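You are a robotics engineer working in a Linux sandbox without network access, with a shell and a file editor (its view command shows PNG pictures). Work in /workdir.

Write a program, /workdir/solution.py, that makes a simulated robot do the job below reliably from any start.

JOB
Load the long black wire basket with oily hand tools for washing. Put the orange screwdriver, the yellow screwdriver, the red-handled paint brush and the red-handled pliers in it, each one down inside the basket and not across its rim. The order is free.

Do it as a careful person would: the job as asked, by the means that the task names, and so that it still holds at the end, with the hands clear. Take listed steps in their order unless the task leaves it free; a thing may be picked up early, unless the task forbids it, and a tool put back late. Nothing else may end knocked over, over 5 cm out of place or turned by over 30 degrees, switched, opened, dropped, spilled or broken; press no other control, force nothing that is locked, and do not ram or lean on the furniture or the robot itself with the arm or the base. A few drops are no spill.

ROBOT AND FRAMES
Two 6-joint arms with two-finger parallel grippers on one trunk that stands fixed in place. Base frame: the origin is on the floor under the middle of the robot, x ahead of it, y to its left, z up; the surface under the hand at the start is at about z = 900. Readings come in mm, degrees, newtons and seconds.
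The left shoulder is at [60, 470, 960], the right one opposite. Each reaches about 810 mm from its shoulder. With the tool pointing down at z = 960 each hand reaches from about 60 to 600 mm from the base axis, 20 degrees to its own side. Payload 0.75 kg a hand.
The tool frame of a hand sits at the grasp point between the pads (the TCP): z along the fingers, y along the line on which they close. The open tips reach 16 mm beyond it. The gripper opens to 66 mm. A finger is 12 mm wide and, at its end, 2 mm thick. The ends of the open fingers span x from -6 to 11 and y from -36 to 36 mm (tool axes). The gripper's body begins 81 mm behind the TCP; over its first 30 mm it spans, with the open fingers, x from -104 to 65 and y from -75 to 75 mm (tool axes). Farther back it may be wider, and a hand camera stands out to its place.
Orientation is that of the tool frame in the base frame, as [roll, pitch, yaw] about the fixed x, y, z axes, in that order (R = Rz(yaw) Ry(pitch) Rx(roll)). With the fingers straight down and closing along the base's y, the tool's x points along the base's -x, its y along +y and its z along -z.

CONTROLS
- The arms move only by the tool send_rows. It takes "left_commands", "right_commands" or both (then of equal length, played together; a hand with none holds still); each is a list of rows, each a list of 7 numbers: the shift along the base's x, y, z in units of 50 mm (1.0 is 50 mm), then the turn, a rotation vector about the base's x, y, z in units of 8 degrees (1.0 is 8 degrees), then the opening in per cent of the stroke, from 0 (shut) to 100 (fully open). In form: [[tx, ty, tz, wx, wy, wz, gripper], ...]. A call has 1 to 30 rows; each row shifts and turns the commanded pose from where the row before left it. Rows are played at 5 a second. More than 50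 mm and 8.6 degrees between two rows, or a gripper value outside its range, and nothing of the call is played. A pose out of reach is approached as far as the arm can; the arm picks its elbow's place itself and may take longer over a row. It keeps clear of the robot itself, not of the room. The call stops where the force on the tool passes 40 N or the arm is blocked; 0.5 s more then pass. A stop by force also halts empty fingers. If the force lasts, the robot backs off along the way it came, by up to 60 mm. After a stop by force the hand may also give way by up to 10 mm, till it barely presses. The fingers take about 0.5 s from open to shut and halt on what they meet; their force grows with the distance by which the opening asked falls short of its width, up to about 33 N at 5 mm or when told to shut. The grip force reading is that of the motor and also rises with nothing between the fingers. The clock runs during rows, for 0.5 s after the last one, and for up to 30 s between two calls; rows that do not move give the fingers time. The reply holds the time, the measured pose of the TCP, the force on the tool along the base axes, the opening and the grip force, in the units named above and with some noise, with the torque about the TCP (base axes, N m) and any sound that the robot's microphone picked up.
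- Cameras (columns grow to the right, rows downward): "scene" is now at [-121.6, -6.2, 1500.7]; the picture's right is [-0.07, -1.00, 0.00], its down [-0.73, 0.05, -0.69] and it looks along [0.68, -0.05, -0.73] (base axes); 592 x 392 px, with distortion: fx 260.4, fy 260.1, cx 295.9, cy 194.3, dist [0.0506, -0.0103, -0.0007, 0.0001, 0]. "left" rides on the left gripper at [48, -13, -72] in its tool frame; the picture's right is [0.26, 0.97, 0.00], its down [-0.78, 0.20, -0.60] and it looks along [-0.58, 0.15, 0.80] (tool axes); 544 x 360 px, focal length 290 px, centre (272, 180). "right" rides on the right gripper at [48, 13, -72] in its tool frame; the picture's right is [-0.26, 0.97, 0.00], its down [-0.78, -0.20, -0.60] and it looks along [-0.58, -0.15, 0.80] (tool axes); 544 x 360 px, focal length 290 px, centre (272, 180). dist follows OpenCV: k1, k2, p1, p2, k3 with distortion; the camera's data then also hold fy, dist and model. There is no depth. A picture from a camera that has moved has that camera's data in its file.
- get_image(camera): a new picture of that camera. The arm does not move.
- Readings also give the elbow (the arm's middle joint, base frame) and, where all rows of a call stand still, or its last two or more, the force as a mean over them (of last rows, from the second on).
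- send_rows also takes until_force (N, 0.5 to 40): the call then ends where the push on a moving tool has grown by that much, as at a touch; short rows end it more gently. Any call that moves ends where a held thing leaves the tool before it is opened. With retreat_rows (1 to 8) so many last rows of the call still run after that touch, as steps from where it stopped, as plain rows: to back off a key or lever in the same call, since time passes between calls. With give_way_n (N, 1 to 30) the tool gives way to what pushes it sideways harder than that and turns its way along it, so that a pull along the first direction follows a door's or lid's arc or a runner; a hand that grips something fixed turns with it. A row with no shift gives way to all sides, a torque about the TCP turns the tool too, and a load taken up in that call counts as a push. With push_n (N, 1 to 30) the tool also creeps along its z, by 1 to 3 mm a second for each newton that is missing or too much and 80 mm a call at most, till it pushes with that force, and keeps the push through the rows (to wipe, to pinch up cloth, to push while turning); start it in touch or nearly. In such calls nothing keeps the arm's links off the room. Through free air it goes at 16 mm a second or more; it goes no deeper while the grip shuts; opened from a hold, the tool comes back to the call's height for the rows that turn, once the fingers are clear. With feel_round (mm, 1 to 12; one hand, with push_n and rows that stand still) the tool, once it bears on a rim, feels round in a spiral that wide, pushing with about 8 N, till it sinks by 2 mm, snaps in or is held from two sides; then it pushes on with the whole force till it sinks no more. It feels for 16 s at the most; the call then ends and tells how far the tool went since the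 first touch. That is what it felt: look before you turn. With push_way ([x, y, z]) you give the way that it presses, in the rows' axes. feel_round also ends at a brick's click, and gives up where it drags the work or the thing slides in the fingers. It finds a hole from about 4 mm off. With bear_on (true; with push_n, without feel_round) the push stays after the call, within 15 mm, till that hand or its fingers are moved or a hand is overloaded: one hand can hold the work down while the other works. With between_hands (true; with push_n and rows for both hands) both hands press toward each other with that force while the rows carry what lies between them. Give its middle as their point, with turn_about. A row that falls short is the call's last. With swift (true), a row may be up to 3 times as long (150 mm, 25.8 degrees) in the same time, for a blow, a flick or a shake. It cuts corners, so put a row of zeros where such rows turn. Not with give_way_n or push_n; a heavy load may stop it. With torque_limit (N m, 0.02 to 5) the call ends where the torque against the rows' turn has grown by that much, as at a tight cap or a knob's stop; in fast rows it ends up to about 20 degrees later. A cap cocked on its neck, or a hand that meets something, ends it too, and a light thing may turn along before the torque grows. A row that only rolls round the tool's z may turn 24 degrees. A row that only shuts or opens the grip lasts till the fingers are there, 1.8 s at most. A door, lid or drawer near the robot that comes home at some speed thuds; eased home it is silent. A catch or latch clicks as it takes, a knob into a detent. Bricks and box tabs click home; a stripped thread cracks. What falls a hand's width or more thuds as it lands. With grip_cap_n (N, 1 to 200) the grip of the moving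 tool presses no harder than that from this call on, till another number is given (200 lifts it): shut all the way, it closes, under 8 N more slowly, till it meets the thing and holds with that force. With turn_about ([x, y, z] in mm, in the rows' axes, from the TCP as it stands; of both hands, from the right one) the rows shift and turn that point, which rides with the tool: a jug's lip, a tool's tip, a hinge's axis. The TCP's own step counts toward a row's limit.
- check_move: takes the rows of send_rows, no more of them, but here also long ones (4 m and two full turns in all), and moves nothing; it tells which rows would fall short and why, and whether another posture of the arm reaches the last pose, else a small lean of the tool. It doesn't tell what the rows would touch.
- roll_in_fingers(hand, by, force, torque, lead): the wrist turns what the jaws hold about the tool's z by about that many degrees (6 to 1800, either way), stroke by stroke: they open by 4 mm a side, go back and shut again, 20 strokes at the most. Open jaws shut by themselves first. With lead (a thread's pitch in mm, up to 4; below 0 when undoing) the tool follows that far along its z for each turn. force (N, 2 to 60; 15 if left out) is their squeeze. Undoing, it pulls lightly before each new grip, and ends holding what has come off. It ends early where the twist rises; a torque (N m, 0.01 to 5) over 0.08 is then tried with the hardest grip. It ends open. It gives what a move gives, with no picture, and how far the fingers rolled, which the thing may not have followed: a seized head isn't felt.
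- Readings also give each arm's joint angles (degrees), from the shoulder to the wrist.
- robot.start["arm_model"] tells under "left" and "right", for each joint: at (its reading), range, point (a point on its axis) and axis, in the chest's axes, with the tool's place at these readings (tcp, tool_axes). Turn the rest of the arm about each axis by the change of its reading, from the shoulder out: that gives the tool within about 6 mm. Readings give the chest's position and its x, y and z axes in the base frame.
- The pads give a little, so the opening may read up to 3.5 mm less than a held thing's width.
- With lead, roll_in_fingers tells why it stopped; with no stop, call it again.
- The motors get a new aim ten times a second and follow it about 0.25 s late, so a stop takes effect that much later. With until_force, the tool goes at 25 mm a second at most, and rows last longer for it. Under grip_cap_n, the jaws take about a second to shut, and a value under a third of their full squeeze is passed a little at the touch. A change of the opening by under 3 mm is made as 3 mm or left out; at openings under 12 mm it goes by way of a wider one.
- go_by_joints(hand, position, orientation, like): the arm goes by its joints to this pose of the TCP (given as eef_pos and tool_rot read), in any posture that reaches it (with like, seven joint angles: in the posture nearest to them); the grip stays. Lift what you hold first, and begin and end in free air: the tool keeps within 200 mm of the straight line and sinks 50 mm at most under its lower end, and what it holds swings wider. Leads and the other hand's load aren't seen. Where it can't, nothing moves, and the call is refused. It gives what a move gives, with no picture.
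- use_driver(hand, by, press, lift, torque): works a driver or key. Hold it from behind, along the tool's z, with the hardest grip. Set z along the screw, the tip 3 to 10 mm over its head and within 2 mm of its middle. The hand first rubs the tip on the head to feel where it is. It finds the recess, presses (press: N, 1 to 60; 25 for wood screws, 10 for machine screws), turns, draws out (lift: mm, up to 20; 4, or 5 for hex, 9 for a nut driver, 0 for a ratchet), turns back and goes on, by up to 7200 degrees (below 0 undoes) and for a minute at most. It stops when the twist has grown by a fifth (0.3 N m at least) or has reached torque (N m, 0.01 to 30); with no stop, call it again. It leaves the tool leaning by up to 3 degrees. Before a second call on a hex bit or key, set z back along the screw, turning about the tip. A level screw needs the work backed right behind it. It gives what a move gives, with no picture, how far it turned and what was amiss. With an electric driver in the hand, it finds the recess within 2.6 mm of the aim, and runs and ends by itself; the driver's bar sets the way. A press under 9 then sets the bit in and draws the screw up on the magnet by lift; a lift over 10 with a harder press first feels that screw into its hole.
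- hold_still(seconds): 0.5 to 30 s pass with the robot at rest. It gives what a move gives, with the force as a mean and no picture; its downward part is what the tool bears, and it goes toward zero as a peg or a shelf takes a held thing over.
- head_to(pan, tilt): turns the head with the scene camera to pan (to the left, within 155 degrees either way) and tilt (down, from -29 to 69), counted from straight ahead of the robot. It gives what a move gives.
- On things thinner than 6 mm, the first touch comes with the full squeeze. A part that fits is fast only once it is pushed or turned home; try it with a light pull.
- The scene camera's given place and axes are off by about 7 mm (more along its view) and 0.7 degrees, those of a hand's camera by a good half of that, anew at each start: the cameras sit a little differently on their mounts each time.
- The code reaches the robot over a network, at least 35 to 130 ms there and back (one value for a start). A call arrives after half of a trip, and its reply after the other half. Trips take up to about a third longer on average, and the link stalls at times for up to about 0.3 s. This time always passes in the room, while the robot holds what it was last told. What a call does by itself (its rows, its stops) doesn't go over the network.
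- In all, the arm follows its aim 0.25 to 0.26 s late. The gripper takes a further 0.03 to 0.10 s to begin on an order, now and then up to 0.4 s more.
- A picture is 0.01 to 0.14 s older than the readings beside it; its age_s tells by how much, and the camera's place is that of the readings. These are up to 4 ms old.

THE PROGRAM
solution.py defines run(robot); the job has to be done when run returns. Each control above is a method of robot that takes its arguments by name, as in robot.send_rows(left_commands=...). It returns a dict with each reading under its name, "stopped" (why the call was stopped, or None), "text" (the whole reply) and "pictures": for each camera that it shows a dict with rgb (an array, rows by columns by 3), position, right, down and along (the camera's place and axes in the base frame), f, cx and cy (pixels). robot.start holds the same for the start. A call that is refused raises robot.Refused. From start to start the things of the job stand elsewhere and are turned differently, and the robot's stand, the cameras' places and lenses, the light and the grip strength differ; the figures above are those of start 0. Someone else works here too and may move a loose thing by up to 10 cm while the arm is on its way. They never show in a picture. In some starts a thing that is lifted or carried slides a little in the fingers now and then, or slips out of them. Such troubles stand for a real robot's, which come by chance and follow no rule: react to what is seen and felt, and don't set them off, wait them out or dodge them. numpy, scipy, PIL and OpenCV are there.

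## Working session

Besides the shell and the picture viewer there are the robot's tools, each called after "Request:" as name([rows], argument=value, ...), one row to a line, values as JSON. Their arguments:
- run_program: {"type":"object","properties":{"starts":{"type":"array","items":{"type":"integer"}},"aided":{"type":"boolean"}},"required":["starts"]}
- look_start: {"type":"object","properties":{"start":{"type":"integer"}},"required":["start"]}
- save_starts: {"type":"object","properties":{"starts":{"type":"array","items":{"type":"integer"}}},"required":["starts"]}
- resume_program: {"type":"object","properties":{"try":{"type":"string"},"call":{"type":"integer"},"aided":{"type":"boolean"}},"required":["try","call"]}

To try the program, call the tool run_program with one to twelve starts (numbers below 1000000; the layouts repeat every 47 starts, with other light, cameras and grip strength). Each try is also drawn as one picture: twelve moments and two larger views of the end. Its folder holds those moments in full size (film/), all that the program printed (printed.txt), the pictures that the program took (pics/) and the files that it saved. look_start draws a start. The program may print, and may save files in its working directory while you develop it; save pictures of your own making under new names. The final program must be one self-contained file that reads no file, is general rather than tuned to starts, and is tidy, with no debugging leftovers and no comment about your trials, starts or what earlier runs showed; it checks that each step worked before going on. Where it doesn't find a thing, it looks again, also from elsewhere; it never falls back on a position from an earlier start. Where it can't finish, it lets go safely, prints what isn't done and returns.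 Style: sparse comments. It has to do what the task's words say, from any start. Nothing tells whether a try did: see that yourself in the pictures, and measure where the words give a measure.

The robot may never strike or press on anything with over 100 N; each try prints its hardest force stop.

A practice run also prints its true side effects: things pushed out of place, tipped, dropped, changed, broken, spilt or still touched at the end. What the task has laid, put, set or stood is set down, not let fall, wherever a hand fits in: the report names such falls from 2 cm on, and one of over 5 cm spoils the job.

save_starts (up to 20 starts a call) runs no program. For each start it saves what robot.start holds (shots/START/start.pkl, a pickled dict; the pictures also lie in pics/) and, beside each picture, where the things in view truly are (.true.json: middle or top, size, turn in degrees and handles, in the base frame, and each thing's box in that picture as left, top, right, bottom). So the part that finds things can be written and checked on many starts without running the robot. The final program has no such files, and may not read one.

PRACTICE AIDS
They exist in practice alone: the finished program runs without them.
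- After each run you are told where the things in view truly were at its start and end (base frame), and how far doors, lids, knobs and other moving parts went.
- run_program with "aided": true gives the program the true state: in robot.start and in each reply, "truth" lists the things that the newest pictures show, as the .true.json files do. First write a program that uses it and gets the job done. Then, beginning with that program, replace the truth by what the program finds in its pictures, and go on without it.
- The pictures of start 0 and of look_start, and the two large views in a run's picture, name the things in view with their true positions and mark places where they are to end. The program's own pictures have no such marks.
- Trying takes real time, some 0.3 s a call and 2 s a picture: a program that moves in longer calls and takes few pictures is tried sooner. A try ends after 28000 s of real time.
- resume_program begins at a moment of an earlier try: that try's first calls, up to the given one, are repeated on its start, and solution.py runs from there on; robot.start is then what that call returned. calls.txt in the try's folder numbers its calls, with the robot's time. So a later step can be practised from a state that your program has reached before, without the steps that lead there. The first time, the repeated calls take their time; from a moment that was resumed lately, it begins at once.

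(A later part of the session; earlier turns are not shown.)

```bash
cd /workdir && cat src/50_basket.py src/60_plan.py
```

```text
# ---------------------------------------------------------------- the basket

HALF_WIDTH, HALF_LENGTH, RIM, FLOOR = 48.5, 183., 1033., 902.  # to the middle of its wires


@dataclass
class Basket:
    centre: np.ndarray
    yaw: float
    score: float = 0.

    @property
    def axes(self):
        return rot_z(self.yaw)

    def local(self, points):
        return (points - self.centre) @ self.axes

    def corners(self, margin=0., heights=(FLOOR, RIM)):
        box = itertools.product((-HALF_WIDTH - margin, HALF_WIDTH + margin), (-HALF_LENGTH - margin, HALF_LENGTH + margin), heights)
        return self.centre + np.array(list(box)) @ self.axes.T

    def wires(self):
        """Middle, direction, crosswise direction, half length and thickness of the long and then the short frame wires."""
        x, y, _ = self.axes.T
        return [(self.centre + side * out * across + z * UP, along, across, half, thickness)
                for along, across, half, out in ((y, x, HALF_LENGTH, HALF_WIDTH), (x, y, HALF_WIDTH, HALF_LENGTH))
                for z, thickness in ((RIM, 5.), (FLOOR, 3.5)) for side in (-1, 1)]

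    def encloses(self, points, margin=0.):
        local = np.abs(self.local(points))
        return (local[..., 0] < HALF_WIDTH + margin) & (local[..., 1] < HALF_LENGTH + margin)

    def grid(self, z, across, along, margin=0.):
        xs, ys = (np.linspace(-half - margin, half + margin, n) for half, n in ((HALF_WIDTH, across), (HALF_LENGTH, along)))
        return self.centre + np.array(list(itertools.product(xs, ys, [z]))) @ self.axes.T

    def clearance(self, points):
        """Least distance of the points from the box round the basket and from the hooks at its ends; below 0 inside."""
        boxes = np.array([[HALF_WIDTH + 3, HALF_LENGTH + 3, RIM + 4], [18, HALF_LENGTH + 36, RIM + 13]])
        beyond = np.abs(self.local(points))[:, None] - boxes
        return (np.linalg.norm(np.maximum(beyond, 0), axis=-1) + np.minimum(beyond.max(-1), 0)).min()


def outline_fits(view, middle, shifts, yaws, gap):
    """For each yaw, the place near the middle where the basket's outline best parts dark mesh from lighter ground.
    The shifts are along x, along y and up the line of sight."""
    W, L = HALF_WIDTH + 2, HALF_LENGTH + 2
    hull = np.array([[-W, -L, FLOOR], [-W, L, FLOOR], [-W, L, RIM], [W, L, RIM + 2], [W, -L, RIM + 2], [-W, -L, RIM], [-W, -L, FLOOR]])
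    counts = (20, 8, 6, 16, 6, 8)
    points = np.vstack([a + np.linspace(.06, .94, n)[:, None] * (b - a) for a, b, n in zip(hull, hull[1:], counts)])
    along = np.repeat(np.diff(hull, axis=0), counts, 0)
    sight = view.place - middle - UP * (FLOOR + RIM) / 2
    centres = middle + np.array(list(itertools.product(*shifts))) @ [[1, 0, 0], [0, 1, 0], sight / sight[2]]
    light = cv2.GaussianBlur(view.light, (0, 0), gap / 2)
    for yaw in yaws:
        X = centres[:, None] + points @ rot_z(yaw).T
        uv = view.project(X)
        out = (view.project(X + .01 * along @ rot_z(yaw).T) - uv)[..., ::-1] * [1, -1]
        out *= gap / np.linalg.norm(out, axis=-1, keepdims=True)
        step = np.clip(lookup(light, uv + out) - lookup(light, uv - .7 * out), -.3, .45)
        score = (step * (lookup(view.free, uv + out) > .99)).mean(1) / .45
        yield Basket(centres[score.argmax()], yaw, score.max())


def find_basket(view, last=None):
    """Finds the basket in the scene picture; gives back the last find unless it has clearly moved.
    At the first find its height is left free, and shows the camera's error."""
    middle, span, heights = (np.array([500, -40, 0]), (220, 300), np.array([-1, 0, 1])) if last is None else (last.centre, (130, 130), np.zeros(1))
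    near = np.arange(-3, 4)

    def refined(basket):
        for step, gap in ((4., 2.5), (2., 2.), (1., 1.5)):
            basket = best_of(outline_fits(view, basket.centre, (near * step, near * step, heights * 2.5 * step), basket.yaw + near * step / 3, gap))
        return basket

    rough = outline_fits(view, middle, (*(np.arange(-s, s, 11.) for s in span), 17 * heights), np.arange(-32, 33, 4.), 3.5)
    best = best_of(map(refined, sorted(rough, key=lambda basket: -basket.score)[:4]))
    if last is not None:
        stayed = best_of(outline_fits(view, last.centre, (near * .7, near * .7, [0]), [last.yaw], 1.5))
        if stayed.score > .75 * best.score or best.score < .3:
            return last
    return best


def likeness(view, detail, earlier, basket):
    """Correlation of the fine detail in two scene pictures along the basket's outline."""
    hull = np.zeros_like(detail)
    view.cover(hull, basket.corners(), 1)
    band = (cv2.dilate(hull, np.ones((7, 7))) - cv2.erode(hull, np.ones((11, 11)))) * cv2.erode(view.free, np.ones((5, 5)))
    a, b = detail * band, earlier * band
    return (a * b).sum() / (length(a) * length(b) + 1e-9)


def dark_lines(view, wire, reach, slope, keep):
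    """Dark lines that run near a frame wire, each as its strength and two of its pixels."""
    middle, along, across, half, thickness = wire
    t = np.linspace(-half, half, 241)
    t = t[view.sample(view.free, middle + t[:, None] * along + np.linspace(-reach, reach, 9)[:, None, None] * across).max(0) > .5]
    if len(t) < 12:
        return []
    ends = middle + np.outer(t[[0, -1]], along)
    depth, s = (ends - view.place) @ view.axes[:, 2], np.linspace(0, 1, 100)
    t = t[0] + (t[-1] - t[0]) * s * depth[0] / (s * depth[0] + (1 - s) * depth[1])
    points = middle + t[:, None] * along
    pixel = np.linalg.norm(points - view.place, axis=1) / view.f
    sight = view.place - middle - along * (along @ (view.place - middle))
    slant = length(sight) / max(abs(sight[2]), 1)
    d = np.arange(-reach - slope * half, reach + slope * half, .5)
    at = lambda image, offset: view.sample(image, points[:, None] + (d + slant * offset[:, None])[..., None] * across)
    outer, inner = thickness / 2 + 1.2 * pixel, np.maximum(thickness / 2 - 1.2 * pixel, 0)
    dip = sum(np.clip(at(view.light, side * outer) - at(view.light, side * inner), -.5, .5) for side in (-1, 1))
    dip *= (at(view.free, outer) > .99) & (at(view.free, -outer) > .99)

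    pivot, slopes = np.median(t), np.arange(-slope, slope + 1e-6, 1.2 / (t[-1] - t[0]))
    columns = np.arange(len(d)) + np.rint(2 * np.outer(slopes, t - pivot)).astype(int)[..., None]
    lines = dip[np.arange(100)[:, None], columns.clip(0, len(d) - 1)]
    table = lines.mean(1) * length(np.diff(view.project(ends), axis=0)) * (np.abs(d) <= reach)
    found = []
    while len(found) < keep and table.max() > 6:
        i, j = np.unravel_index(table.argmax(), table.shape)
        total = np.cumsum(lines[i, :, j].clip(0))
        span = t[np.searchsorted(total, total[-1] * np.array([.12, .88]))]
        found.append((table[i, j], view.project(middle + np.outer(span, along) + np.outer(d[j] + slopes[i] * (span - pivot), across))))
        table[:, np.abs(d - d[j]) < 2.5] = 0
    return found


def same_line(a, b):
    if a is None or b is None:
        return False
    normal = (a[1] - a[0])[::-1] * [1, -1]
    return abs((b - a[0]).mean(0) @ normal) < 6 * length(normal)


def fit_to_basket(view, basket, prior, spread, search):
    """Shift and turn about the TCP that put the frame wires on dark lines, and the strength of each wire's line."""
    def misfit(view, wire, uv):
        n = np.cross(wire[0] - view.place, wire[1]) @ view.axes
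        return np.c_[uv - view.centre, np.full(2, view.f)] @ n / np.hypot(n[0], n[1])

    fix = prior.copy()
    for count, reach, slope, keep, noise in ((4, search, .22, 6, 2.5), (4, 8, .04, 3, 1.5), (8, 5, .03, 1, 1.2)):
        here, *nudged = (view.shifted(f[:3], f[3:], view.hand[0]) for f in fix + np.vstack([np.zeros(6), .1 * np.eye(6)]))
        choices = []
        for i, wire in enumerate(basket.wires()[:count]):
            lines = [(0., np.zeros((6, 6)), np.zeros(6), 0., None)]
            for strength, uv in dark_lines(here, wire, reach * (1 if i < 4 else 4), slope, keep):
                r = misfit(here, wire, uv) / noise
                J = np.array([misfit(v, wire, uv) / noise - r for v in nudged]).T * 10
                lines.append((strength, J.T @ J, J.T @ r, r @ r, uv))
            choices.append(lines)
        mixes = np.array(list(itertools.product(*[range(len(c)) for c in choices])))
        strength, H, g, rest = (sum(np.array([line[k] for line in c])[mixes[:, i]] for i, c in enumerate(choices)) for k in range(4))
        for rim in (0, 1):
            twice = np.array([[same_line(a[4], b[4]) for b in choices[rim + 2]] for a in choices[rim]])
            strength[twice[mixes[:, rim], mixes[:, rim + 2]]] = -np.inf
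        g = g + (fix - prior) / spread ** 2
        steps = -np.linalg.solve(H + np.diag(spread ** -2.), g[..., None])[..., 0]
        best = np.argmax(strength - 3 * (rest + (g * steps).sum(1)))
        fix = fix + steps[best]
    return fix, np.array([c[k][0] for c, k in zip(choices, mixes[best])])


def bench_grid(xs, ys):
    return np.stack(np.broadcast_arrays(xs[:, None], ys, BENCH), -1)


def bench_edge(view):
    """The x at which the bench's light top begins."""
    xs = np.arange(150, 450, 3.)
    light = np.median(view.sample(view.light, bench_grid(xs, np.arange(-400, 401, 10.))), 1)
    return xs[2 + np.argmax(light[4:] - light[:-4])]


def litter(view):
    """Places on the bench where the scene picture shows some small thing."""
    light, kernel = cv2.GaussianBlur(view.light, (0, 0), .7), np.ones((7, 7))
    marks = np.maximum(cv2.morphologyEx(light, cv2.MORPH_BLACKHAT, kernel), .8 * cv2.morphologyEx(light, cv2.MORPH_TOPHAT, kernel))
    grid = bench_grid(np.arange(bench_edge(view) + 40, 850, 6.), np.arange(-750, 750, 6.))
    return grid[view.sample(cv2.dilate(marks * view.free, np.ones((2, 2))), grid) > .19]


class Clutter:
    """Space over the bench that no picture has shown to be empty."""
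    LOW, HIGH, CELL = np.array([320, -860, 910]), np.array([900, 860, 1051]), 10

    def __init__(self):
        self.cells = np.stack(np.meshgrid(*[np.arange(a, b, self.CELL) for a, b in zip(self.LOW, self.HIGH)], indexing='ij'), -1)
        self.full = np.ones(self.cells.shape[:3], bool)

    def carve(self, view, known):
        """Clears what lies in front of plain bench, or of the known things."""
        edges = cv2.morphologyEx(cv2.GaussianBlur(view.light, (0, 0), .8), cv2.MORPH_GRADIENT, np.ones((3, 3)))
        busy = np.max([ramp(edges, .1, .25), ramp(view.hsv[..., 1], .3, .45), ramp(view.hsv[..., 2], 45, 30)], 0).astype(np.float32)
        size = int(30 * view.f / (view.place[2] - BENCH) * .6) | 1
        for points in known:
            view.cover(busy, points, 0, size)
        plain = (cv2.blur(busy, (size, size)) < .45) * view.free
        self.full &= view.sample(plain, self.cells) < .5
        standing = np.logical_and.accumulate(self.full, 2) & self.full[..., :8].all(2, keepdims=True)
        overhang = distance_transform_edt(~standing, (self.CELL, self.CELL, 2 * self.CELL)) < 55
        self.room = distance_transform_edt(~(self.full & overhang & (self.cells[..., 2] > BENCH + 35)), self.CELL)

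    def clearance(self, points):
        index = np.rint((points - self.LOW) / self.CELL).astype(int)
        inside = index.clip(0, np.array(self.full.shape) - 1)
        return np.hypot(self.room[tuple(inside.T)], np.linalg.norm(index - inside, axis=1) * self.CELL)


# ---------------------------------------------------------------- planning

RELEASE = 9.  # how much wider than the handle the fingers open to let it go


@dataclass
class Hold:
    """A way to hold a tool: the hand's place and axes in the tool's frame."""
    hand: str
    tool: Tool
    grip: tuple
    place: np.ndarray
    axes: np.ndarray
    width: float
    effort: float
    firm: bool  # if not, it only serves to shift the tool on the bench

    def pose(self, sighting):
        axes = rot_z(sighting.yaw) @ rot_y(-90 * sighting.upright)
        return sighting.point + axes @ self.place, axes @ self.axes

    def above(self, sighting, height):
        """The hand's pose so much above the grip: drawn back along its fingers and, higher up, to where its camera sees more."""
        p, R = self.pose(sighting)
        way = R[:, 2] * height / min(R[2, 2], -.72) + R[:, 0] * [1, 1, 0] * 50 * ramp(height, 60, 165)
        return within_reach(self.hand, p + way, R, 598 if height < 20 else 590)

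    def lifted(self, pose, height):
        """The pose raised as nearly straight up as the pads allow."""
        p, R = pose
        way = UP - R[:, 1] * R[2, 1]
        return within_reach(self.hand, p + way * height / way[2], R, 592)

    def load(self):
        return (self.tool.balls - self.place) @ self.axes

    def like(self, other):
        return self.hand == other.hand and length(self.place - other.place) < 11 and length(turn_between(self.axes, other.axes)) < 14


@dataclass
class Drop:
    cost: float
    hover: tuple
    release: tuple


def holds(hand, tool):
    leans = [*np.linspace(-1, 1, 5) * tool.lean] + [lean for lean in (-28, -16, 16, 28) if abs(lean) > tool.lean + 4]
    for (rank, grip), flip, tilt, lean in itertools.product(enumerate(tool.grips), (0, 180), range(-33, 45, 11), leans):
        x, y, way, width, firm = grip
        axes = rot_z(way + flip) @ rot_x(lean) @ rot_y(-tilt) @ DOWN
        width *= 1 + .4 * abs(axes[2, 1])
        lowest = (hand_points(width + tool.slack) @ axes[2]).min()
        aim = np.array([x, y, 0]) - 2.5 * axes[:, 0]
        place = aim + axes[:, 2] * (-tool.height - lowest - aim[2]) / axes[2, 2]
        firm = firm and abs(lean) <= tool.lean and tilt < 40
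        effort = (tilt / 9) ** 2 + 3 * max(0, tilt - 22) + (70 * (rank + abs(lean / tool.lean) ** 1.3) if firm else 320 + 2 * abs(lean) + 10 * rank)
        yield Hold(hand, tool, grip, place, axes, width, effort, firm)


def pick_cost(hold, sighting, basket, clutter):
    p, R = hold.pose(sighting)
    if R[2, 2] > -.45 or not reachable(hold.hand, p, R, 597):
        return np.inf
    if not all(reachable(hold.hand, *pose, 597) for pose in (hold.above(sighting, 45), hold.above(sighting, 165), hold.lifted((p, R), 120))):
        return np.inf
    out_of_view = (sighting.middle(hold.tool) - hold.above(sighting, 165)[0]) @ R[:, 0]
    cost = hold.effort + max(0, stretch(hold.hand, p, R) - 560) ** 2 / 20 + 2 * np.clip(out_of_view, 0, 50)
    down, up = [hold.above(sighting, h) for h in (0, 30, 60, 90, 120)], [hold.lifted((p, R), h) for h in (60, 90, 120)]
    body, load = (np.vstack([p + points @ R.T for p, R in path]) for points, path in ((hand_points(hold.width + hold.tool.slack), down + up), (hold.load(), up)))
    crowding = ramp(clutter.clearance(np.vstack([body, load])), 45, 0) ** 2
    gap = basket.clearance(body)
    return cost + 100 * crowding.max() + 4 * crowding.sum() + max(0, 22 - gap) ** 2 / 2 + 40 * max(0, 8 - gap)


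def facing_a_hand(tool, standing, basket, clutter):
    """A standing screwdriver is the same all round; its top side is taken to be the one that a hand gets at best."""
    square = [hold for hand in SIDE for hold in holds(hand, tool) if abs(hold.axes[2, 1]) < .05]
    ways = [replace(standing, axes=rot_z(yaw) @ rot_y(-90)) for yaw in range(0, 360, 15)]
    return min(ways, key=lambda way: min(pick_cost(hold, way, basket, clutter) for hold in square))


def ground(points, side, end, top=0.):
    """Height of the basket under points given in its own frame, with margins to its walls."""
    x, y = np.abs(points[..., 0]), np.abs(points[..., 1])
    inside = (x < HALF_WIDTH - 2.5 - side) & (y < HALF_LENGTH - 2.5 - end)
    hook = (x < 28) & (y > HALF_LENGTH - 2.5 - end)
    return np.where(inside, FLOOR + 20, np.where(hook, RIM + 20, RIM + 10) + top)


def plan_drop(hold, basket):
    """The best way to bring the tool low into the basket with the hand clear of its rim, or None."""
    tool, hand = hold.tool, hold.hand
    body = hold.place + hand_points(hold.width + RELEASE) @ hold.axes.T
    slants = np.array([[0, SIDE[hand] * s, 1] for s in (0, .6, 1.2)])
    heights = np.arange(0, 121, 20.)
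    found = []
    for heading, pitch, roll in itertools.product((90, -90), range(-40, 41, 10), range(-60, 61, 10)):
        A = rot_z(heading) @ rot_y(pitch) @ rot_x(roll)
        R = basket.axes @ A @ hold.axes
        balls = tool.balls @ A.T
        low, high = (balls - tool.radii[:, None]).min(0), (balls + tool.radii[:, None]).max(0)
        margin = HALF_WIDTH - 2.5 - (high[0] - low[0]) / 2
        if margin < 4 or R[2, 2] > -.45 or not reachable(hand, *within_reach(hand, basket.centre + RIM * UP, R)):
            continue
        xs = np.unique(np.array([0, np.sign(R[0, 2]) * max(0, margin - 20)])) - (low[0] + high[0]) / 2
        ys = np.linspace(-HALF_LENGTH + 30 - low[1], HALF_LENGTH - 30 - high[1], 4)
        spots, ways = (np.array(a) for a in zip(*itertools.product([(x, y, 0) for x in xs for y in ys], slants)))
        path = spots[:, None, None] + (ways[:, None] * heights[:, None])[:, :, None]
        hand_at, tool_at = path + body @ A.T, path + balls
        under_tool = np.maximum(ground(tool_at, 0, 22), ground(tool_at, 0, 4, droop(balls - A @ hold.place, 16))) + tool.radii
        z = np.maximum((ground(hand_at, 4, 14) - hand_at[..., 2]).max((1, 2)), (under_tool - tool_at[..., 2]).max((1, 2)))
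        rise = np.maximum(TRAVEL - z - min(low[2], (body @ A[2]).min()), 10)
        release = basket.centre + (spots + z[:, None] * UP + A @ hold.place) @ basket.axes.T
        hover = release + rise[:, None] * ways @ basket.axes.T
        strain = np.maximum(stretch(hand, release, R), stretch(hand, hover, R))
        by_wall = np.where(np.abs(spots[:, :1] + balls[:, 0]) > 27, balls[:, 2] + tool.radii, -999).max(1)
        foot = balls[:, 2].argmin()
        overrun = np.abs(spots[:, 1:2] + balls[foot, 1] + np.sign(A[1, 0]) * (tool.balls[:, 0] - tool.balls[foot, 0])).max(1) - HALF_LENGTH + 15
        cost = (2 * np.maximum(overrun, 0) + z + tool.balance * A[2, 0] - FLOOR + .7 * (z + low[2] - FLOOR) + 2 * np.maximum(0, z + by_wall - RIM + 15)
                + .5 * max(0, 18 - margin) ** 2 + np.maximum(0, strain - 560) ** 2 / 25 + 20 * (1 + R[2, 2]) + 4 * np.abs(ways[:, 1]))
        found += [Drop(cost[i], (hover[i], R), (release[i], R)) for i in np.flatnonzero((strain < 588) & (z + low[2] < RIM - 25))]
    found.sort(key=lambda drop: drop.cost)
    return next((drop for drop in found if reachable(hand, *drop.hover) and reachable(hand, *drop.release)), None)


def plan_pick(tool, sighting, basket, clutter, failed=()):
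    mistrust = lambda hold: sum(60 * hold.like(other) + 30 * (hold.grip == other.grip) for other in failed)
    options = [(pick_cost(hold, sighting, basket, clutter) + mistrust(hold), hold) for hand in SIDE for hold in holds(hand, tool)]
    options.sort(key=lambda option: option[0])
    best, chosen = np.inf, None
    for cost, hold in options[:24]:
        if cost + 100 < best:
            drop = hold.firm and plan_drop(hold, basket)
            total = cost + (min(drop.cost, 400) if drop else 400 if hold.firm else 150)
            if total < best:
                best, chosen = total, hold
    return chosen


def plan_relay(hold, origin, basket, clutter, others, edge):
    """A free place on the bench for the held tool, from which it can be taken well into the basket."""
    tool, taken = hold.tool, KDTree(np.vstack([basket.corners(heights=[RIM]), *others]))

    def awkwardness(spot):
        points = spot.points(tool)
        local = basket.local(points)
        hidden = (local[:, 0] > 0) & (np.abs(local[:, 1]) < HALF_LENGTH + 90)
        gap = taken.query(points)[0].min()
        cramped = np.maximum(0, [30 - basket.clearance(points), 45 - gap, edge + 50 - points[:, 0].min()])
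        return 150 * hidden.mean() + 12 * cramped.sum() + max(0, 90 - gap)

    def shifted(far, way, turn):
        return Sighting(origin.point + far * rot_z(way)[:, 0], rot_z(origin.yaw + turn))

    ranges, turns, shares = (range(0, 401, 50), range(0, 360, 30), [1]) if hold.firm else ((40, 75, 110), (-30, 0, 30), (.35, .7, 1))
    options = []
    for far, way, turn in itertools.product(ranges, range(0, 360, 20), turns):
        path = [shifted(far * share, way, turn * share) for share in shares]
        if (far or not way) and reachable(hold.hand, *hold.pose(path[-1])):
            options.append((.15 * far + sum(map(awkwardness, path)), path))
    takers = [(taker, drop.cost) for hand in SIDE for taker in holds(hand, tool) if taker.effort < 7 and (drop := plan_drop(taker, basket))]
    best, chosen = np.inf, origin
    for cost, path in sorted(options, key=lambda option: option[0]):
        if takers and cost + min(drop for _, drop in takers) < best:
            cost += min(pick_cost(taker, path[-1], basket, clutter) + drop for taker, drop in takers)
            if cost < best:
                cost += .5 * max(pick_cost(hold, spot, basket, clutter) for spot in path)
                best, chosen = min((best, chosen), (cost, path[-1]), key=lambda option: option[0])
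    return chosen


def plan_look(camera, points, basket):
    """Share of the points that the hand's camera can see at best, and the pose for it."""
    hand, view = camera.arm.hand, camera.first
    free = cv2.erode(view.free, np.ones((41, 41)), borderValue=0)
    middle = points.mean(0) * [1, 1, 0]
    heading = bearing(middle - shoulder(hand))
    spots = middle + np.array(list(itertools.product(range(-150, 31, 30), range(-240, 241, 40), TRAVEL + np.array([30, 70, 110]))))
    found = []
    for tilt, roll in itertools.product((0, 15, 30, 45), range(-150, 151, 20)):
        R = rot_z(heading) @ rot_y(-tilt) @ DOWN @ rot_z(roll)
        places = spots[(stretch(hand, spots, R) < 580) & (spots[:, 2] + (hand_points(66) @ R[2]).min() > TRAVEL)]
        if len(places):
            rays = points - (places + R @ camera.place)[:, None]
            c = rays @ R @ camera.axes
            seen = lookup(free, c[..., :2] / np.maximum(c[..., 2:], 1) * view.f + view.centre)
            for z in (970, RIM):
                seen *= basket.encloses(points + rays * (np.maximum(z - points[:, 2], 0) / rays[..., 2])[..., None]) == basket.encloses(points)
            found += zip(seen.mean(1) - np.linalg.norm(rays, axis=2).mean(1) / 2000, places, itertools.repeat(R))
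    found.sort(key=lambda option: -option[0])
    return next(((share, (p, R)) for share, p, R in found if reachable(hand, p, R)), (-1, None))
```

```bash
cd /workdir && cat src/70_job.py
```

```text
# ---------------------------------------------------------------- the job

AREA = np.array([215, -720]), np.array([850, 600])
SAG = np.array([0, 0, -4., 0, 0, 0])
HAND_ERROR = np.array([7, 8, 5, 3.5, 3.5, 4.5])  # how far a hand may be from where it reads: shift and turn
ATTEMPTS = 7


class Job:
    def __init__(self, robot):
        self.robot = robot
        self.arms = {hand: Arm(robot, hand) for hand in SIDE}
        self.cameras = {hand: HandCamera(arm) for hand, arm in self.arms.items()}
        self.clutter = Clutter()
        self.basket = self.scene = self.detail = self.contents = None
        self.offset = np.zeros(3)  # of places in the scene picture from the same places as the hands find them
        self.errors = {}  # of each hand over the basket: shift and turn from where it reads to where it is
        self.mirages = []  # leads from the scene picture where a hand's camera found nothing
        self.stock = {}  # area of each tool's colour inside the basket when that tool was lifted
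        self.lifted, self.inside = set(), set()

    def prepare(self):
        """Finds the basket, has the hands' cameras confirm it, and maps what else stands on the bench."""
        for head in (None, (0, 52), (20, 47), (-20, 47), (0, 45)):
            self.park()
            if head:
                self.robot.head_to(pan=head[0], tilt=head[1])
            self.basket, self.offset = None, np.zeros(3)
            view = self.survey()
            if self.basket.score > .4:
                self.shift_scene(self.basket.centre * UP)
                for hand in sorted(SIDE, key=lambda hand: -SIDE[hand] * self.basket.centre[1]):
                    self.inspect([hand])
                    self.share_offset()
            if self.errors:
                break
        else:
            raise Trouble('the basket was not found')
        view = view.shifted(-self.offset)
        known = [self.basket.corners(10)] + [s.points(tool) for tool in TOOLS if (s := self.on_bench(view, tool))]
        for picture in (view, *(camera.first for camera in self.cameras.values())):
            self.clutter.carve(picture, known)

    def park(self, but=None):
        for hand, arm in self.arms.items():
            if hand != but:
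                arm.back_out()
                arm.park()

    # Looking

    def survey(self):
        """Takes a scene picture and updates the basket's place."""
        view = View(self.robot.get_image(camera='scene')['pictures']['scene']).shifted(-self.offset)
        for arm in self.arms.values():
            for part in arm.parts():
                view.cover(view.free, part, 0)
        detail = cv2.GaussianBlur(view.light, (0, 0), .8) - cv2.GaussianBlur(view.light, (0, 0), 2.5)
        if self.basket is None or likeness(view, detail, self.detail, self.basket) < .8:
            self.basket = find_basket(view, self.basket)
        self.detail = np.where(view.free > .5, detail, 0 if self.detail is None else self.detail)
        return view

    def look_at(self, points, hands=SIDE):
        _, pose, hand = max(((*plan_look(self.cameras[hand], points, self.basket), hand) for hand in hands), key=lambda option: option[0])
        if pose is None:
            raise Trouble('no hand can get a view')
        self.park(but=hand)
        self.arms[hand].set_opening(66)
        self.arms[hand].swing(*pose)
        return hand, self.cameras[hand].look()

    def inspect(self, hands=SIDE):
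        """Looks down into the basket. A hand's first look shows its own error, later ones how the basket has shifted."""
        basket = self.basket
        hand, view = self.look_at(np.vstack([basket.grid(FLOOR + 15, 3, 9, -15), basket.grid(RIM, 2, 9)]), hands)
        doubt = 1 if self.errors else 2
        error = self.errors.get(hand, SAG)
        fix, wires = fit_to_basket(view, basket, error, HAND_ERROR * [doubt, doubt, 1, 1, 1, 1], 16 + 16 * doubt)
        if (wires[:4] > 30).sum() >= 3:
            change = .6 * (fix - self.errors.setdefault(hand, fix))
            self.basket = replace(basket, centre=basket.centre - change[:3] * [1, 1, 0], yaw=basket.yaw - change[5])
            error = fix - change * [1, 1, 0, 0, 0, 1]
        view = view.shifted(error[:3], error[3:], view.hand[0])
        floor = self.basket.grid(FLOOR + 20, 40, 130, 6)
        cell = 4 * (HALF_WIDTH + 6) * (HALF_LENGTH + 6) / len(floor)
        self.contents = {tool: cell * view.sample(view.paint(tool, floor.mean(0)), floor).sum() for tool in TOOLS}
        return view

    def share_offset(self):
        """Takes the error that the hands have in common as the scene camera's."""
        if self.errors:
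            common = np.mean(list(self.errors.values()), 0) * [1, 1, 0, 0, 0, 0]
            self.errors = {hand: error - common for hand, error in self.errors.items()}
            self.shift_scene(common[:3])

    def shift_scene(self, offset):
        self.offset = self.offset + offset
        self.basket = replace(self.basket, centre=self.basket.centre - offset)

    def on_bench(self, view, tool, low=AREA[0], high=AREA[1]):
        """The tool as it lies outside the basket, unless the other tool of its colour fits that place better."""
        view = view.without(self.basket.corners(-4))
        odds = lambda kind, s: s.score - .15 * (kind in self.lifted)
        for _ in range(4):
            seen = find_tool(view, tool, low, high)
            if seen is None or seen.match < .2 or seen.score < .15:
                return None
            middle = seen.middle(tool)[:2]
            if view.hand is None and any(length(middle - place) < 30 for kind, place in self.mirages if kind is tool):
                view = view.without(seen.points(tool), 7)
                continue
            rivals = [(other, find_tool(view, other, middle - 130, middle + 130)) for other in TOOLS if other is not tool and other.hues == tool.hues]
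            better = [(other, s) for other, s in rivals if s and odds(other, s) > odds(tool, seen) and length(s.middle(other)[:2] - middle) < 75]
            if not better:
                return seen
            view = view.without(better[0][1].points(better[0][0]), 7)
        return None

    def or_standing(self, view, tool, lying, near, margin):
        """The lying sighting, unless a screwdriver that has been dropped fits better standing on its butt."""
        if tool in self.lifted & {ORANGE, YELLOW}:
            seen = find_standing(view, tool, near)
            if seen.match > .5 and seen.seen > .3 and (lying is None or seen.score > lying.score - lying.fill + margin):
                return seen
        return lying

    def on_rim(self, view, tool):
        reach = np.array([HALF_WIDTH + 90, HALF_LENGTH + 60])
        seen = find_tool(view, tool, self.basket.centre[:2] - reach, self.basket.centre[:2] + reach, level=RIM + 3)
        return seen if seen and seen.match > .6 and seen.seen > .3 and seen.fill > .3 else None

    def search(self, tool):
        """Looks over the bench with the hands' cameras."""
        x, y, _ = self.basket.centre
        for middle in np.array([[x + 130, y], [x - 130, y], [x - 80, y - 330], [x + 130, y - 400], [x - 30, y + 350]]):
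            _, view = self.look_at(np.array([[*(middle + d), BENCH] for d in itertools.product((-70, 0, 70), range(-180, 181, 60))]))
            seen = self.on_bench(view, tool, middle - 260, middle + 260)
            if seen and seen.clear:
                return seen
        return None

    def sight(self, hold, lead, reach, yaws=range(0, 360, 6)):
        view = self.cameras[hold.hand].look()
        low, high = lead.point[:2] - reach, lead.point[:2] + reach
        seen = best_of(find_tool(view, form, low, high, yaws, lead.level, lead) for form in hold.tool.forms(hold.grip))
        seen = self.or_standing(view, hold.tool, seen, lead.point, -.05 if lead.upright else .2)
        if seen and seen.upright and lead.upright:
            seen.axes = lead.axes
        return seen if seen and seen.clear else None

    # Taking a tool

    def approach(self, tool, lead, failed):
        """Brings a hand over the tool, and plans anew as long as things turn out to lie elsewhere."""
        for _ in range(5):
            basket = self.basket
            if lead.upright:
                lead = facing_a_hand(tool, lead, basket, self.clutter)
            hold = plan_pick(tool, lead, basket, self.clutter, failed)
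            if hold is None:
                raise Trouble('it is out of reach')
            arm = self.arms[hold.hand]
            self.park(but=hold.hand)
            arm.set_opening(66)
            arm.swing(*hold.above(lead, 165))
            self.survey()
            seen = self.sight(hold, lead, 170)
            if seen is None:
                failed.append(hold)
                self.mirages.append((tool, lead.middle(tool)[:2]))
                raise Trouble('it was not seen from above')
            offset = seen.middle(tool) - lead.middle(tool)
            if length(offset) < 35 and length(turn_between(seen.axes, lead.axes)) < 22 and self.basket is basket:
                return hold, seen
            lead = replace(seen, point=seen.point - offset * (length(offset) < 35))
        raise Trouble('it was seen in a new place each time')

    def follow_down(self, hold, last, slack):
        """Sights the tool again; a shift along the line of sight alone is the picture's doubt about its height."""
        arm = self.arms[hold.hand]
        seen = self.sight(hold, last, 30, last.yaw + np.arange(-12, 13, 4))
        if seen:
            was, now = (hold.pose(s)[0] - arm.p - arm.R @ self.cameras[hold.hand].place for s in (last, seen))
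            if min(length(now - was), length(now * was[2] / now[2] - was)) < slack:
                return seen
        raise Trouble('it is no longer under the hand')

    def grasp(self, hold, seen):
        arm = self.arms[hold.hand]
        arm.set_opening(hold.width + hold.tool.slack)
        for height, slack in ((85, 32), (45, 18), (22, 14)):
            arm.way_out = hold.above(seen, 165)
            arm.move(*hold.above(seen, height), step=20 if height > 50 else 10, within=1.5)
            seen = self.follow_down(hold, seen, slack)
        if seen.level > BENCH or seen.upright:
            arm.move(*hold.pose(seen), step=6, within=1.)
        else:
            p, R = hold.above(seen, 12)
            arm.move(p, R, step=6, within=1.)
            arm.way_out = hold.lifted((p, R), 150)
            arm.touch_down(p, R, p[2] - 12)
            if all(arm.p[2] - hold.pose(s)[0][2] > 5.5 for s in (seen, self.follow_down(hold, seen, 22))):
                raise Trouble('a finger has not come down to the bench')
            if abs(hold.axes[2, 1]) > .05:
                arm.set_opening(hold.width + RELEASE)
                arm.touch_down(arm.p, R, arm.p[2] - 6 * abs(hold.axes[2, 1]))
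            elif hold.tool.height > 15:
                arm.move(*hold.lifted(arm.pose, 4))
        start = arm.pose
        arm.set_opening(0)
        arm.set_opening(0)
        if abs(arm.opening - hold.width + 1) > 8:
            raise Trouble(f'the fingers shut to {arm.opening:.0f} mm')
        arm.load, hold.width = hold.load(), max(hold.width, arm.opening + 1)
        self.lifted.add(hold.tool)
        arm.glide([hold.lifted(start, h) for h in (4, 10, 18, 28, 40, 55, 73, 93, 115, 137, 159) if hold.firm or h < 20])
        arm.way_out = None
        return seen

    def check_hold(self, hold):
        """A picture with the held tool blanked out, and the hold as it is now."""
        arm, forms = self.arms[hold.hand], hold.tool.forms(hold.grip)
        view = self.cameras[hold.hand].look(empty=False)
        p, R = view.hand
        axes = R @ hold.axes.T
        seen = best_of(find_in_hand(view, form, (p - axes @ hold.place, axes), hold.grip[2]) for form in forms)
        if not arm.holding or seen.match < .33:
            raise Trouble('it is not in the fingers as it was taken')
        for shell in itertools.chain(*(form.shells for form in forms)):
            view.cover(view.free, seen.point + shell @ seen.axes.T, 0, 5)
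        now = replace(hold, place=(p - seen.point) @ seen.axes, axes=seen.axes.T @ R)
        if now.like(hold):
            return view, hold
        arm.load = now.load()
        return view, now

    # Putting it down

    def descend(self, hold, drop):
        """Lowers the tool into the basket; tells whether basket and hold have stayed as they were, and gives the hold."""
        arm, basket = self.arms[hold.hand], self.basket
        (top, R), (bottom, _) = drop.hover, drop.release
        aim = lambda share: (top + (bottom - top) * share - fix[:3], rotation(-fix[3:]) @ R)
        fix = prior = self.errors.get(hold.hand, SAG) * [1, 1, 1, 0, 0, 1]
        for share in (0, .45, 1):
            self.survey()
            view, now = self.check_hold(hold)
            if now is not hold or self.basket is not basket:
                return False, now
            found, wires = fit_to_basket(view, basket, prior, HAND_ERROR * .7, 16)
            if wires[:2].min() > 40 and length(found[:3] - prior[:3]) < 15:
                fix = found
            arm.way_out = aim(0)
            arm.move(*aim(share), step=12, within=1.5)
        self.survey()
        return self.basket is basket, hold

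    def put_in(self, hold):
        arm = self.arms[hold.hand]
        _, hold = self.check_hold(hold)
        blocked = False
        for _ in range(5):
            drop = plan_drop(hold, self.basket)
            if drop is None or drop.cost > 380:
                raise Trouble('the basket is out of reach with this hold')
            arm.swing(*drop.hover)
            try:
                there, hold = self.descend(hold, drop)
            except Blocked:
                if blocked:
                    raise
                there, blocked = False, True
            if there:
                return self.release(hold)
            arm.back_out()
        raise Trouble('it could not be brought into the basket')

    def release(self, hold):
        """Lets go and draws back; shutting the fingers then shows whether the tool has stayed on one of them."""
        arm = self.arms[hold.hand]
        low, high = arm.pose, arm.way_out
        arm.let_go(hold.width + RELEASE)
        for wider in (2, 3):
            arm.move(*high, step=15)
            arm.set_opening(0)
            arm.set_opening(0)
            if arm.opening < 3.5:
                break
            arm.move(*low, step=12)
            arm.let_go(hold.width + wider * RELEASE)
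        arm.back_out()
        arm.let_go(66)

    def set_down(self, hold, origin):
        """Lays the held tool where it is easier to take; with a weak hold it stays just over the bench on the way."""
        arm = self.arms[hold.hand]
        arm.back_out()
        others = [s.points(tool) for tool in TOOLS if tool not in self.inside | {hold.tool} and (s := self.on_bench(self.scene, tool))]
        bare = self.scene.without(self.basket.corners(20), 3)
        for shell in hold.tool.shells:
            bare.cover(bare.free, origin.point + shell @ origin.axes.T, 0, 5)
        origin = Sighting(np.r_[origin.point[:2], BENCH + hold.tool.height], rot_z(origin.yaw))
        flat = hold.pose(plan_relay(hold, origin, self.basket, self.clutter, others + [litter(bare)], bench_edge(self.scene)))
        p, R = hold.lifted(flat, BENCH + 20 - arm.lowest(*flat))
        above = hold.lifted((p, R), 150)
        if hold.firm:
            arm.swing(*above)
        arm.way_out = above
        arm.move(p, R, step=12, within=2.)
        arm.touch_down(p, R, flat[0][2])
        arm.let_go(hold.width + hold.tool.slack)

    # The whole of it

    def locate(self, tool):
        """Where the tool lies; None if it is down in the basket."""
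        self.park()
        self.scene = self.survey()
        lead = self.on_bench(self.scene, tool)
        lead = lead and self.or_standing(self.scene.without(self.basket.corners(-4)), tool, lead, lead.middle(tool), .05)
        if lead is None or (tool in self.lifted and not (lead.plain or lead.upright)):
            across = self.on_rim(self.inspect(), tool)
            if across:
                return across
            if tool in self.lifted and self.contents[tool] > 1.1 * self.stock[tool] + .15 * tool.area:
                return None
        lead = lead or self.search(tool)
        if lead is None and not (tool in self.lifted and self.contents[tool] > .15 * tool.area):
            self.mirages.clear()
            raise Trouble('it was not found')
        return lead

    def carry(self, tool, lead, failed):
        hold, seen = self.approach(tool, lead, failed)
        arm = self.arms[hold.hand]
        try:
            seen = self.grasp(hold, seen)
            if hold.firm:
                self.put_in(hold)
            else:
                self.set_down(hold, seen)
        except Trouble:
            failed.append(hold)
            if arm.holding and hold.firm:
                self.set_down(hold, seen)
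            raise
        finally:
            if arm.grip == 0:
                arm.let_go(max(arm.opening, hold.width) + RELEASE)

    def load(self, tool):
        self.stock[tool] = self.contents[tool]
        failed = []
        for attempt in range(ATTEMPTS + 1):
            try:
                lead = self.locate(tool)
                if lead is None:
                    self.inside.add(tool)
                    return
                if attempt < ATTEMPTS:
                    self.carry(tool, lead, failed)
            except Trouble as error:
                print(f'{tool.name}: {error}')

    def review(self):
        """Strikes off any tool that is seen outside the basket or across its rim after all."""
        above = self.inspect()
        self.park()
        scene = self.survey()
        for tool in TOOLS:
            seen = self.on_bench(scene, tool)
            if (seen and seen.plain) or self.on_rim(above, tool):
                self.inside.discard(tool)


def run(robot):
    job = Job(robot)
    try:
        job.prepare()
        for _ in range(2):
            left = [tool for tool in TOOLS if tool not in job.inside]
            for tool in left:
                job.load(tool)
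            if left:
                job.review()
    except (Trouble, robot.Refused) as trouble:
        print(f'Stopped: {trouble}')
    missing = [tool.name for tool in TOOLS if tool not in job.inside]
    print('Not in the basket: ' + ', '.join(missing) if missing else 'All four tools are in the basket.')
```

```bash
cd /workdir && cat dev/devlib.py && cat dev/logsheet.py && ls dev && ls runs/032_start105 && grep -n -i "yellow" runs/032_start105/notes.txt | head -40
```

```text
import re,pickle,time,traceback
np.set_printoptions(precision=1,suppress=True,linewidth=200)
LOG=[];TRUTH={};NOTES=open('notes.txt','w')
TNAME={'pliers':'ring pliers'}
def note(*a): print(*a,file=NOTES,flush=True)
class Spy:
    def __init__(s,robot): s.r=robot; s.start=robot.start; s.Refused=robot.Refused; s.n=0; s.t=0; s.take(robot.start)
    def take(s,r):
        s.t=r.get('t',s.t)
        for t in r.get('truth',[]): TRUTH[t['name']]=dict(t,t=s.t)
    def __getattr__(s,name):
        def call(**k):
            r=getattr(s.r,name)(**k); s.n+=1; s.take(r); s.last=r
            if name=='get_image': s.pic=r['pictures'][k['camera']]
            if 'out of reach' in r['text']: note('   SHORT call',s.n,[l[:200] for l in r['text'].split('\n') if 'out of reach' in l])
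            if r.get('stopped'): note('   STOP call',s.n,re.sub(r'the force on the tool passed its limit|; the comm.*|.the readings.*','',r['stopped']),[(r[h+'_eef_pos'],r[h+'_ft_force'],int(stretch(h,np.array(r[h+'_eef_pos']),Rotation.from_euler('xyz',r[h+'_tool_rot'],degrees=True).as_matrix()))) for h in SIDE if h+'_commands' in k])
            return r
        return call
def fmt(x):
    if isinstance(x,Sighting): return ('UP' if x.upright else '')+'S(%s %.0f seen %.2f m %.2f f %.2f st %.0f sc %.2f)'%(x.point.round(),x.yaw,x.seen,x.match,x.fill,x.strain,x.score)
    if isinstance(x,Hold):
        G=x.axes; return 'H(%s %s t%.0f l%.0f %s)'%(x.hand,x.tool.name[:3],-np.degrees(np.arcsin(G[2,0]/np.hypot(G[2,0],G[2,2]))),np.degrees(np.arcsin(G[2,1])),('+' if G[0,0]>0 else '-')+(' g%d'%x.tool.grips.index(x.grip) if len(x.tool.grips)>1 else '')+('' if x.firm else ' WEAK'))
    if isinstance(x,Drop): return 'D(c%.0f %s->%s z%s)'%(x.cost,x.hover[0].round(),x.release[0].round(),(x.release[1][:,2]*10).round())
    if isinstance(x,Basket): return 'B(%s %.1f %.2f)'%(x.centre[:2].round(),x.yaw,x.score)
    if isinstance(x,(tuple,list)): return ' '.join(map(fmt,x))
    if isinstance(x,View): return ''
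    return str(x)
def truth_of(tool):
    t=TRUTH.get(TNAME.get(tool.name,tool.name))
    return t and 'T(%s yaw %.0f tilt %.0f z %s)'%(t['centre'],t['yaw'],t['tilt'],t['foot_top_z'])
CUR={}
def trace(owner,name,extra=None):
    f=getattr(owner,name) if owner else globals()[name]
    def g(*a,**k):
        for x in a:
            if isinstance(x,Hold): CUR['hold']=x
        r=f(*a,**k); note('%3d %4.0fs'%(SPY.n,SPY.t),name,fmt(r) if r is not None else '-',extra(*a) if extra else ''); return r
    setattr(owner,name,g) if owner else globals().__setitem__(name,g)
_look=HandCamera.look
def _looklog(self,*a,**k):
    v=_look(self,*a,**k); A=self.arm
    LOG.append(dict(kind='hand',n=SPY.n,hand=A.hand,pose=A.pose,opening=A.opening,pic=SPY.pic,truth=dict(TRUTH),shift=self.SHIFTS[self.votes.argmax()],load=A.load.copy(),
                    hold=CUR.get('hold') and (CUR['hold'].tool.name,CUR['hold'].place,CUR['hold'].axes),basket=CUR.get('job') and (CUR['job'].basket.centre,CUR['job'].basket.yaw),by=traceback.extract_stack()[-2].name))
    return v
HandCamera.look=_looklog
_survey=Job.survey
def _surveylog(self,*a,**k):
    CUR['job']=self; b=self.basket; v=_survey(self,*a,**k)
    if b is not self.basket: note('%3d BASKET'%SPY.n,fmt(self.basket),TRUTH.get('mesh basket',{}).get('top'))
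    LOG.append(dict(kind='scene',n=SPY.n,pic=SPY.pic,truth=dict(TRUTH),free=v.free>.5)); return v
Job.survey=_surveylog
arm_state=lambda A:'p%s op %.1f g%.0f F%s'%(A.p.round(),A.opening,SPY.last[A.hand+'_grip_force'],SPY.last[A.hand+'_ft_force'])
trace(None,'plan_pick',lambda t,s,*a:fmt(s)); trace(Job,'sight'); trace(Arm,'touch_down',lambda A,p,*a:arm_state(A)+' exp %.0f'%a[1])
trace(Job,'grasp',lambda j,h,*a:arm_state(j.arms[h.hand])); trace(None,'fit_to_basket'); trace(None,'plan_relay'); trace(Job,'on_rim'); trace(Job,'search')
trace(Job,'inspect',lambda j,*a:fmt(j.basket)+' offset %s contents %s'%(j.offset,[int(x) for x in j.contents.values()])); trace(Job,'locate',lambda j,t:t.name+' '+str(truth_of(t))); trace(Job,'check_hold',lambda j,h:'m %.2f op %.1f '%(CUR['best'].match,j.arms[h.hand].opening)+'p%s '%j.arms[h.hand].p.round()+str(truth_of(h.tool)))
trace(Job,'put_in',lambda j,h,*a:fmt(CUR.get('drop'))+' '+str(truth_of(h.tool)))
_bo=best_of
def best_of(f): CUR['best']=_bo(f); return CUR['best']
_pd=plan_drop
def plan_drop(*a,**k): CUR['drop']=_pd(*a,**k); return CUR['drop']
_print=print
def print(*a,**k):
    _print(*a,**k)
    if not k: note('  PRINT',*a)
_run=run
def run(robot):
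    global SPY
    SPY=Spy(robot)
    try: _run(SPY)
    finally: pickle.dump(LOG,open('log.pkl','wb'))
import sys,glob,pickle,cv2,numpy as np
sys.path.insert(0,'/workdir/dev'); from data import sheet
ims=[]
for pat,sel in zip(sys.argv[1::2],sys.argv[2::2]):
  L=pickle.load(open(sorted(glob.glob(f'/workdir/runs/{pat}/log.pkl'))[0],'rb')); sel=eval(sel)
  for e in L:
    if not (sel(e) if callable(sel) else e['n'] in sel): continue
    im=e['pic']['rgb'][:,:,::-1]
    if e['kind']=='scene': im=im[50:290,115:478]
    im=cv2.resize(im,(408,270),interpolation=cv2.INTER_AREA); cv2.putText(im,'%s %d %s'%(pat.split('start')[-1],e['n'],e.get('by','')),(4,262),0,.55,(0,255,255),2); ims.append(im)
sheet(ims[:20],4)
bE.npy
bcases.pkl
bdata.py
brief.sh
common.py
data.py
devlib.py
e_close.py
e_collect.py
e_margin.py
e_pliers.py
e_short.py
e_slip.py
e_tilt.py
ed.py
fit_finger.py
held.pkl
jerr.py
kin.py
lib.py
logsheet.py
mk_held.py
ortho.py
probe_lib.py
rect.py
res.pkl
show.py
t_b107.py
t_bask.py
t_bask2.py
t_bask3.py
t_bprof.py
t_busy.py
t_carve.py
t_centre.py
t_clutter.py
t_desync.py
t_drop.py
t_drop2.py
t_end.py
t_fit.py
t_hand.py
t_held.py
t_held2.py
t_j5.py
t_last.py
t_leads.py
t_look.py
t_moved.py
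t_near.py
t_opts.py
t_paint.py
t_path.py
t_plan.py
t_rect.py
t_relay.py
t_rival.py
t_scene.py
t_speck.py
t_stand.py
t_swing.py
t_tmpl.py
t_tools.py
tab2.py
vis.py
calls.txt
film
film.png
log.pkl
notes.txt
pics
printed.txt
solution.py
48:142  221s locate S([ 363. -204.  912.] 52 seen 1.00 m 0.83 f 0.65 st 0 sc 1.26) yellow screwdriver T([305.0, -294.0, 913.0] yaw -124 tilt 2 z [898.0, 929.0])
69:205  297s locate - yellow screwdriver T([470.0, -218.0, 999.0] yaw -97 tilt 95 z [917.0, 1081.0])
```

```bash
cd /workdir && sed -n 44,72p runs/032_start105/notes.txt | cut -c1-220 && python3 dev/logsheet.py 032_start105 'range(140,206)'
```

```text
140  214s fit_to_basket [ 1.9 -3.8 -3.5  5.6  3.5 -2.4] [194.7 194.4   0.  163.2 110.4  51.9   0.   37.3] 
140  214s inspect  B([445. -78.] 0.2 0.42) offset [-14. -17.   0.] contents [3982, 5009, 5, 5138]
140  214s on_rim - 
140  214s locate - paint brush T([466.0, -80.0, 912.0] yaw 96 tilt 0 z [904.0, 921.0])
142  221s locate S([ 363. -204.  912.] 52 seen 1.00 m 0.83 f 0.65 st 0 sc 1.26) yellow screwdriver T([305.0, -294.0, 913.0] yaw -124 tilt 2 z [898.0, 929.0])
142  221s plan_pick H(right yel t33 l-15 -) S([ 363. -204.  912.] 52 seen 1.00 m 0.83 f 0.65 st 0 sc 1.26)
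146  228s sight S([ 378. -219.  914.] 60 seen 0.94 m 0.91 f 0.87 st 0 sc 1.61) 
150  233s sight S([ 350. -231.  916.] 62 seen 0.56 m 0.94 f 0.60 st 1 sc 1.07) 
154  236s sight S([ 345. -228.  917.] 62 seen 0.76 m 0.92 f 0.89 st 2 sc 1.50) 
158  239s sight S([ 348. -218.  911.] 64 seen 0.81 m 0.94 f 0.81 st 2 sc 1.56) 
168  248s touch_down - p[ 349. -216.  922.] op 42.8 g0 F[-5.4, -5.5, 2.5] exp 923
169  248s sight S([ 345. -221.  911.] 63 seen 0.71 m 0.93 f 0.77 st 0 sc 1.50) 
174  252s touch_down - p[ 354. -209.  920.] op 30.9 g0 F[-6.9, -6.3, 2.6] exp 920
177  257s grasp S([ 348. -218.  911.] 64 seen 0.81 m 0.94 f 0.81 st 2 sc 1.56) p[ 317. -190. 1078.] op 19.4 g33 F[2.1, 1.2, -9.9]
178  257s check_hold  H(right yel t33 l-15 -) m 0.80 op 19.4 p[ 317. -190. 1078.] T([270.0, -275.0, 1067.0] yaw -121 tilt 8 z [1053.0, 1080.0])
181  261s check_hold  H(right yel t33 l-15 -) m 0.83 op 19.4 p[ 457. -297. 1194.] T([458.0, -387.0, 1229.0] yaw -90 tilt 30 z [1169.0, 1289.0])
181  261s fit_to_basket [ 0.8 -3.2 -7.2  4.8  2.8 -1.7] [44.2 53.3 46.9  0.  47.   0.  54.1  0. ] 
185  263s check_hold  H(right yel t33 l-15 -) m 0.83 op 19.4 p[ 454. -294. 1163.] T([454.0, -380.0, 1202.0] yaw -91 tilt 35 z [1135.0, 1270.0])
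185  263s fit_to_basket [ 2.1 -5.2 -5.8  5.5  3.4 -2. ] [ 30.3 101.9  24.6  16.9  51.6   0.   51.4   0. ] 
190  268s check_hold  H(right yel t33 l-15 -) m 0.81 op 19.4 p[ 454. -218. 1097.] T([453.0, -305.0, 1137.0] yaw -91 tilt 35 z [1070.0, 1205.0])
190  268s fit_to_basket [ 0.4  0.3 -5.9  4.8  4.1 -3.2] [126.9 116.3  96.5  29.4   0.    0.    0.   22.2] 
200  283s put_in - D(c120 [ 455. -298. 1155.]->[ 454. -127. 1013.] z[  2.   1. -10.]) T([470.0, -218.0, 999.0] yaw -97 tilt 95 z [917.0, 1081.0])
205  297s fit_to_basket [-0.2 -3.3 -3.6  5.5  3.2 -2.5] [165.2 194.5   0.  117.9  93.4  55.1   0.   39.6] 
205  297s inspect  B([445. -78.] 0.2 0.42) offset [-14. -17.   0.] contents [4140, 4550, 940, 4661]
205  297s on_rim - 
205  297s locate - yellow screwdriver T([470.0, -218.0, 999.0] yaw -97 tilt 95 z [917.0, 1081.0])
207  304s locate S([ 655. -441.  907.] 3 seen 1.00 m 0.89 f 0.56 st 0 sc 1.37) pliers T([611.0, -451.0, 906.0] yaw -103 tilt 0 z [899.0, 914.0])
207  304s plan_pick H(right pli t22 l0 - g0) S([ 655. -441.  907.] 3 seen 1.00 m 0.89 f 0.56 st 0 sc 1.37)
211  312s sight S([ 643. -472.  908.] 7 seen 0.65 m 0.97 f 0.50 st 1 sc 1.25) 
```

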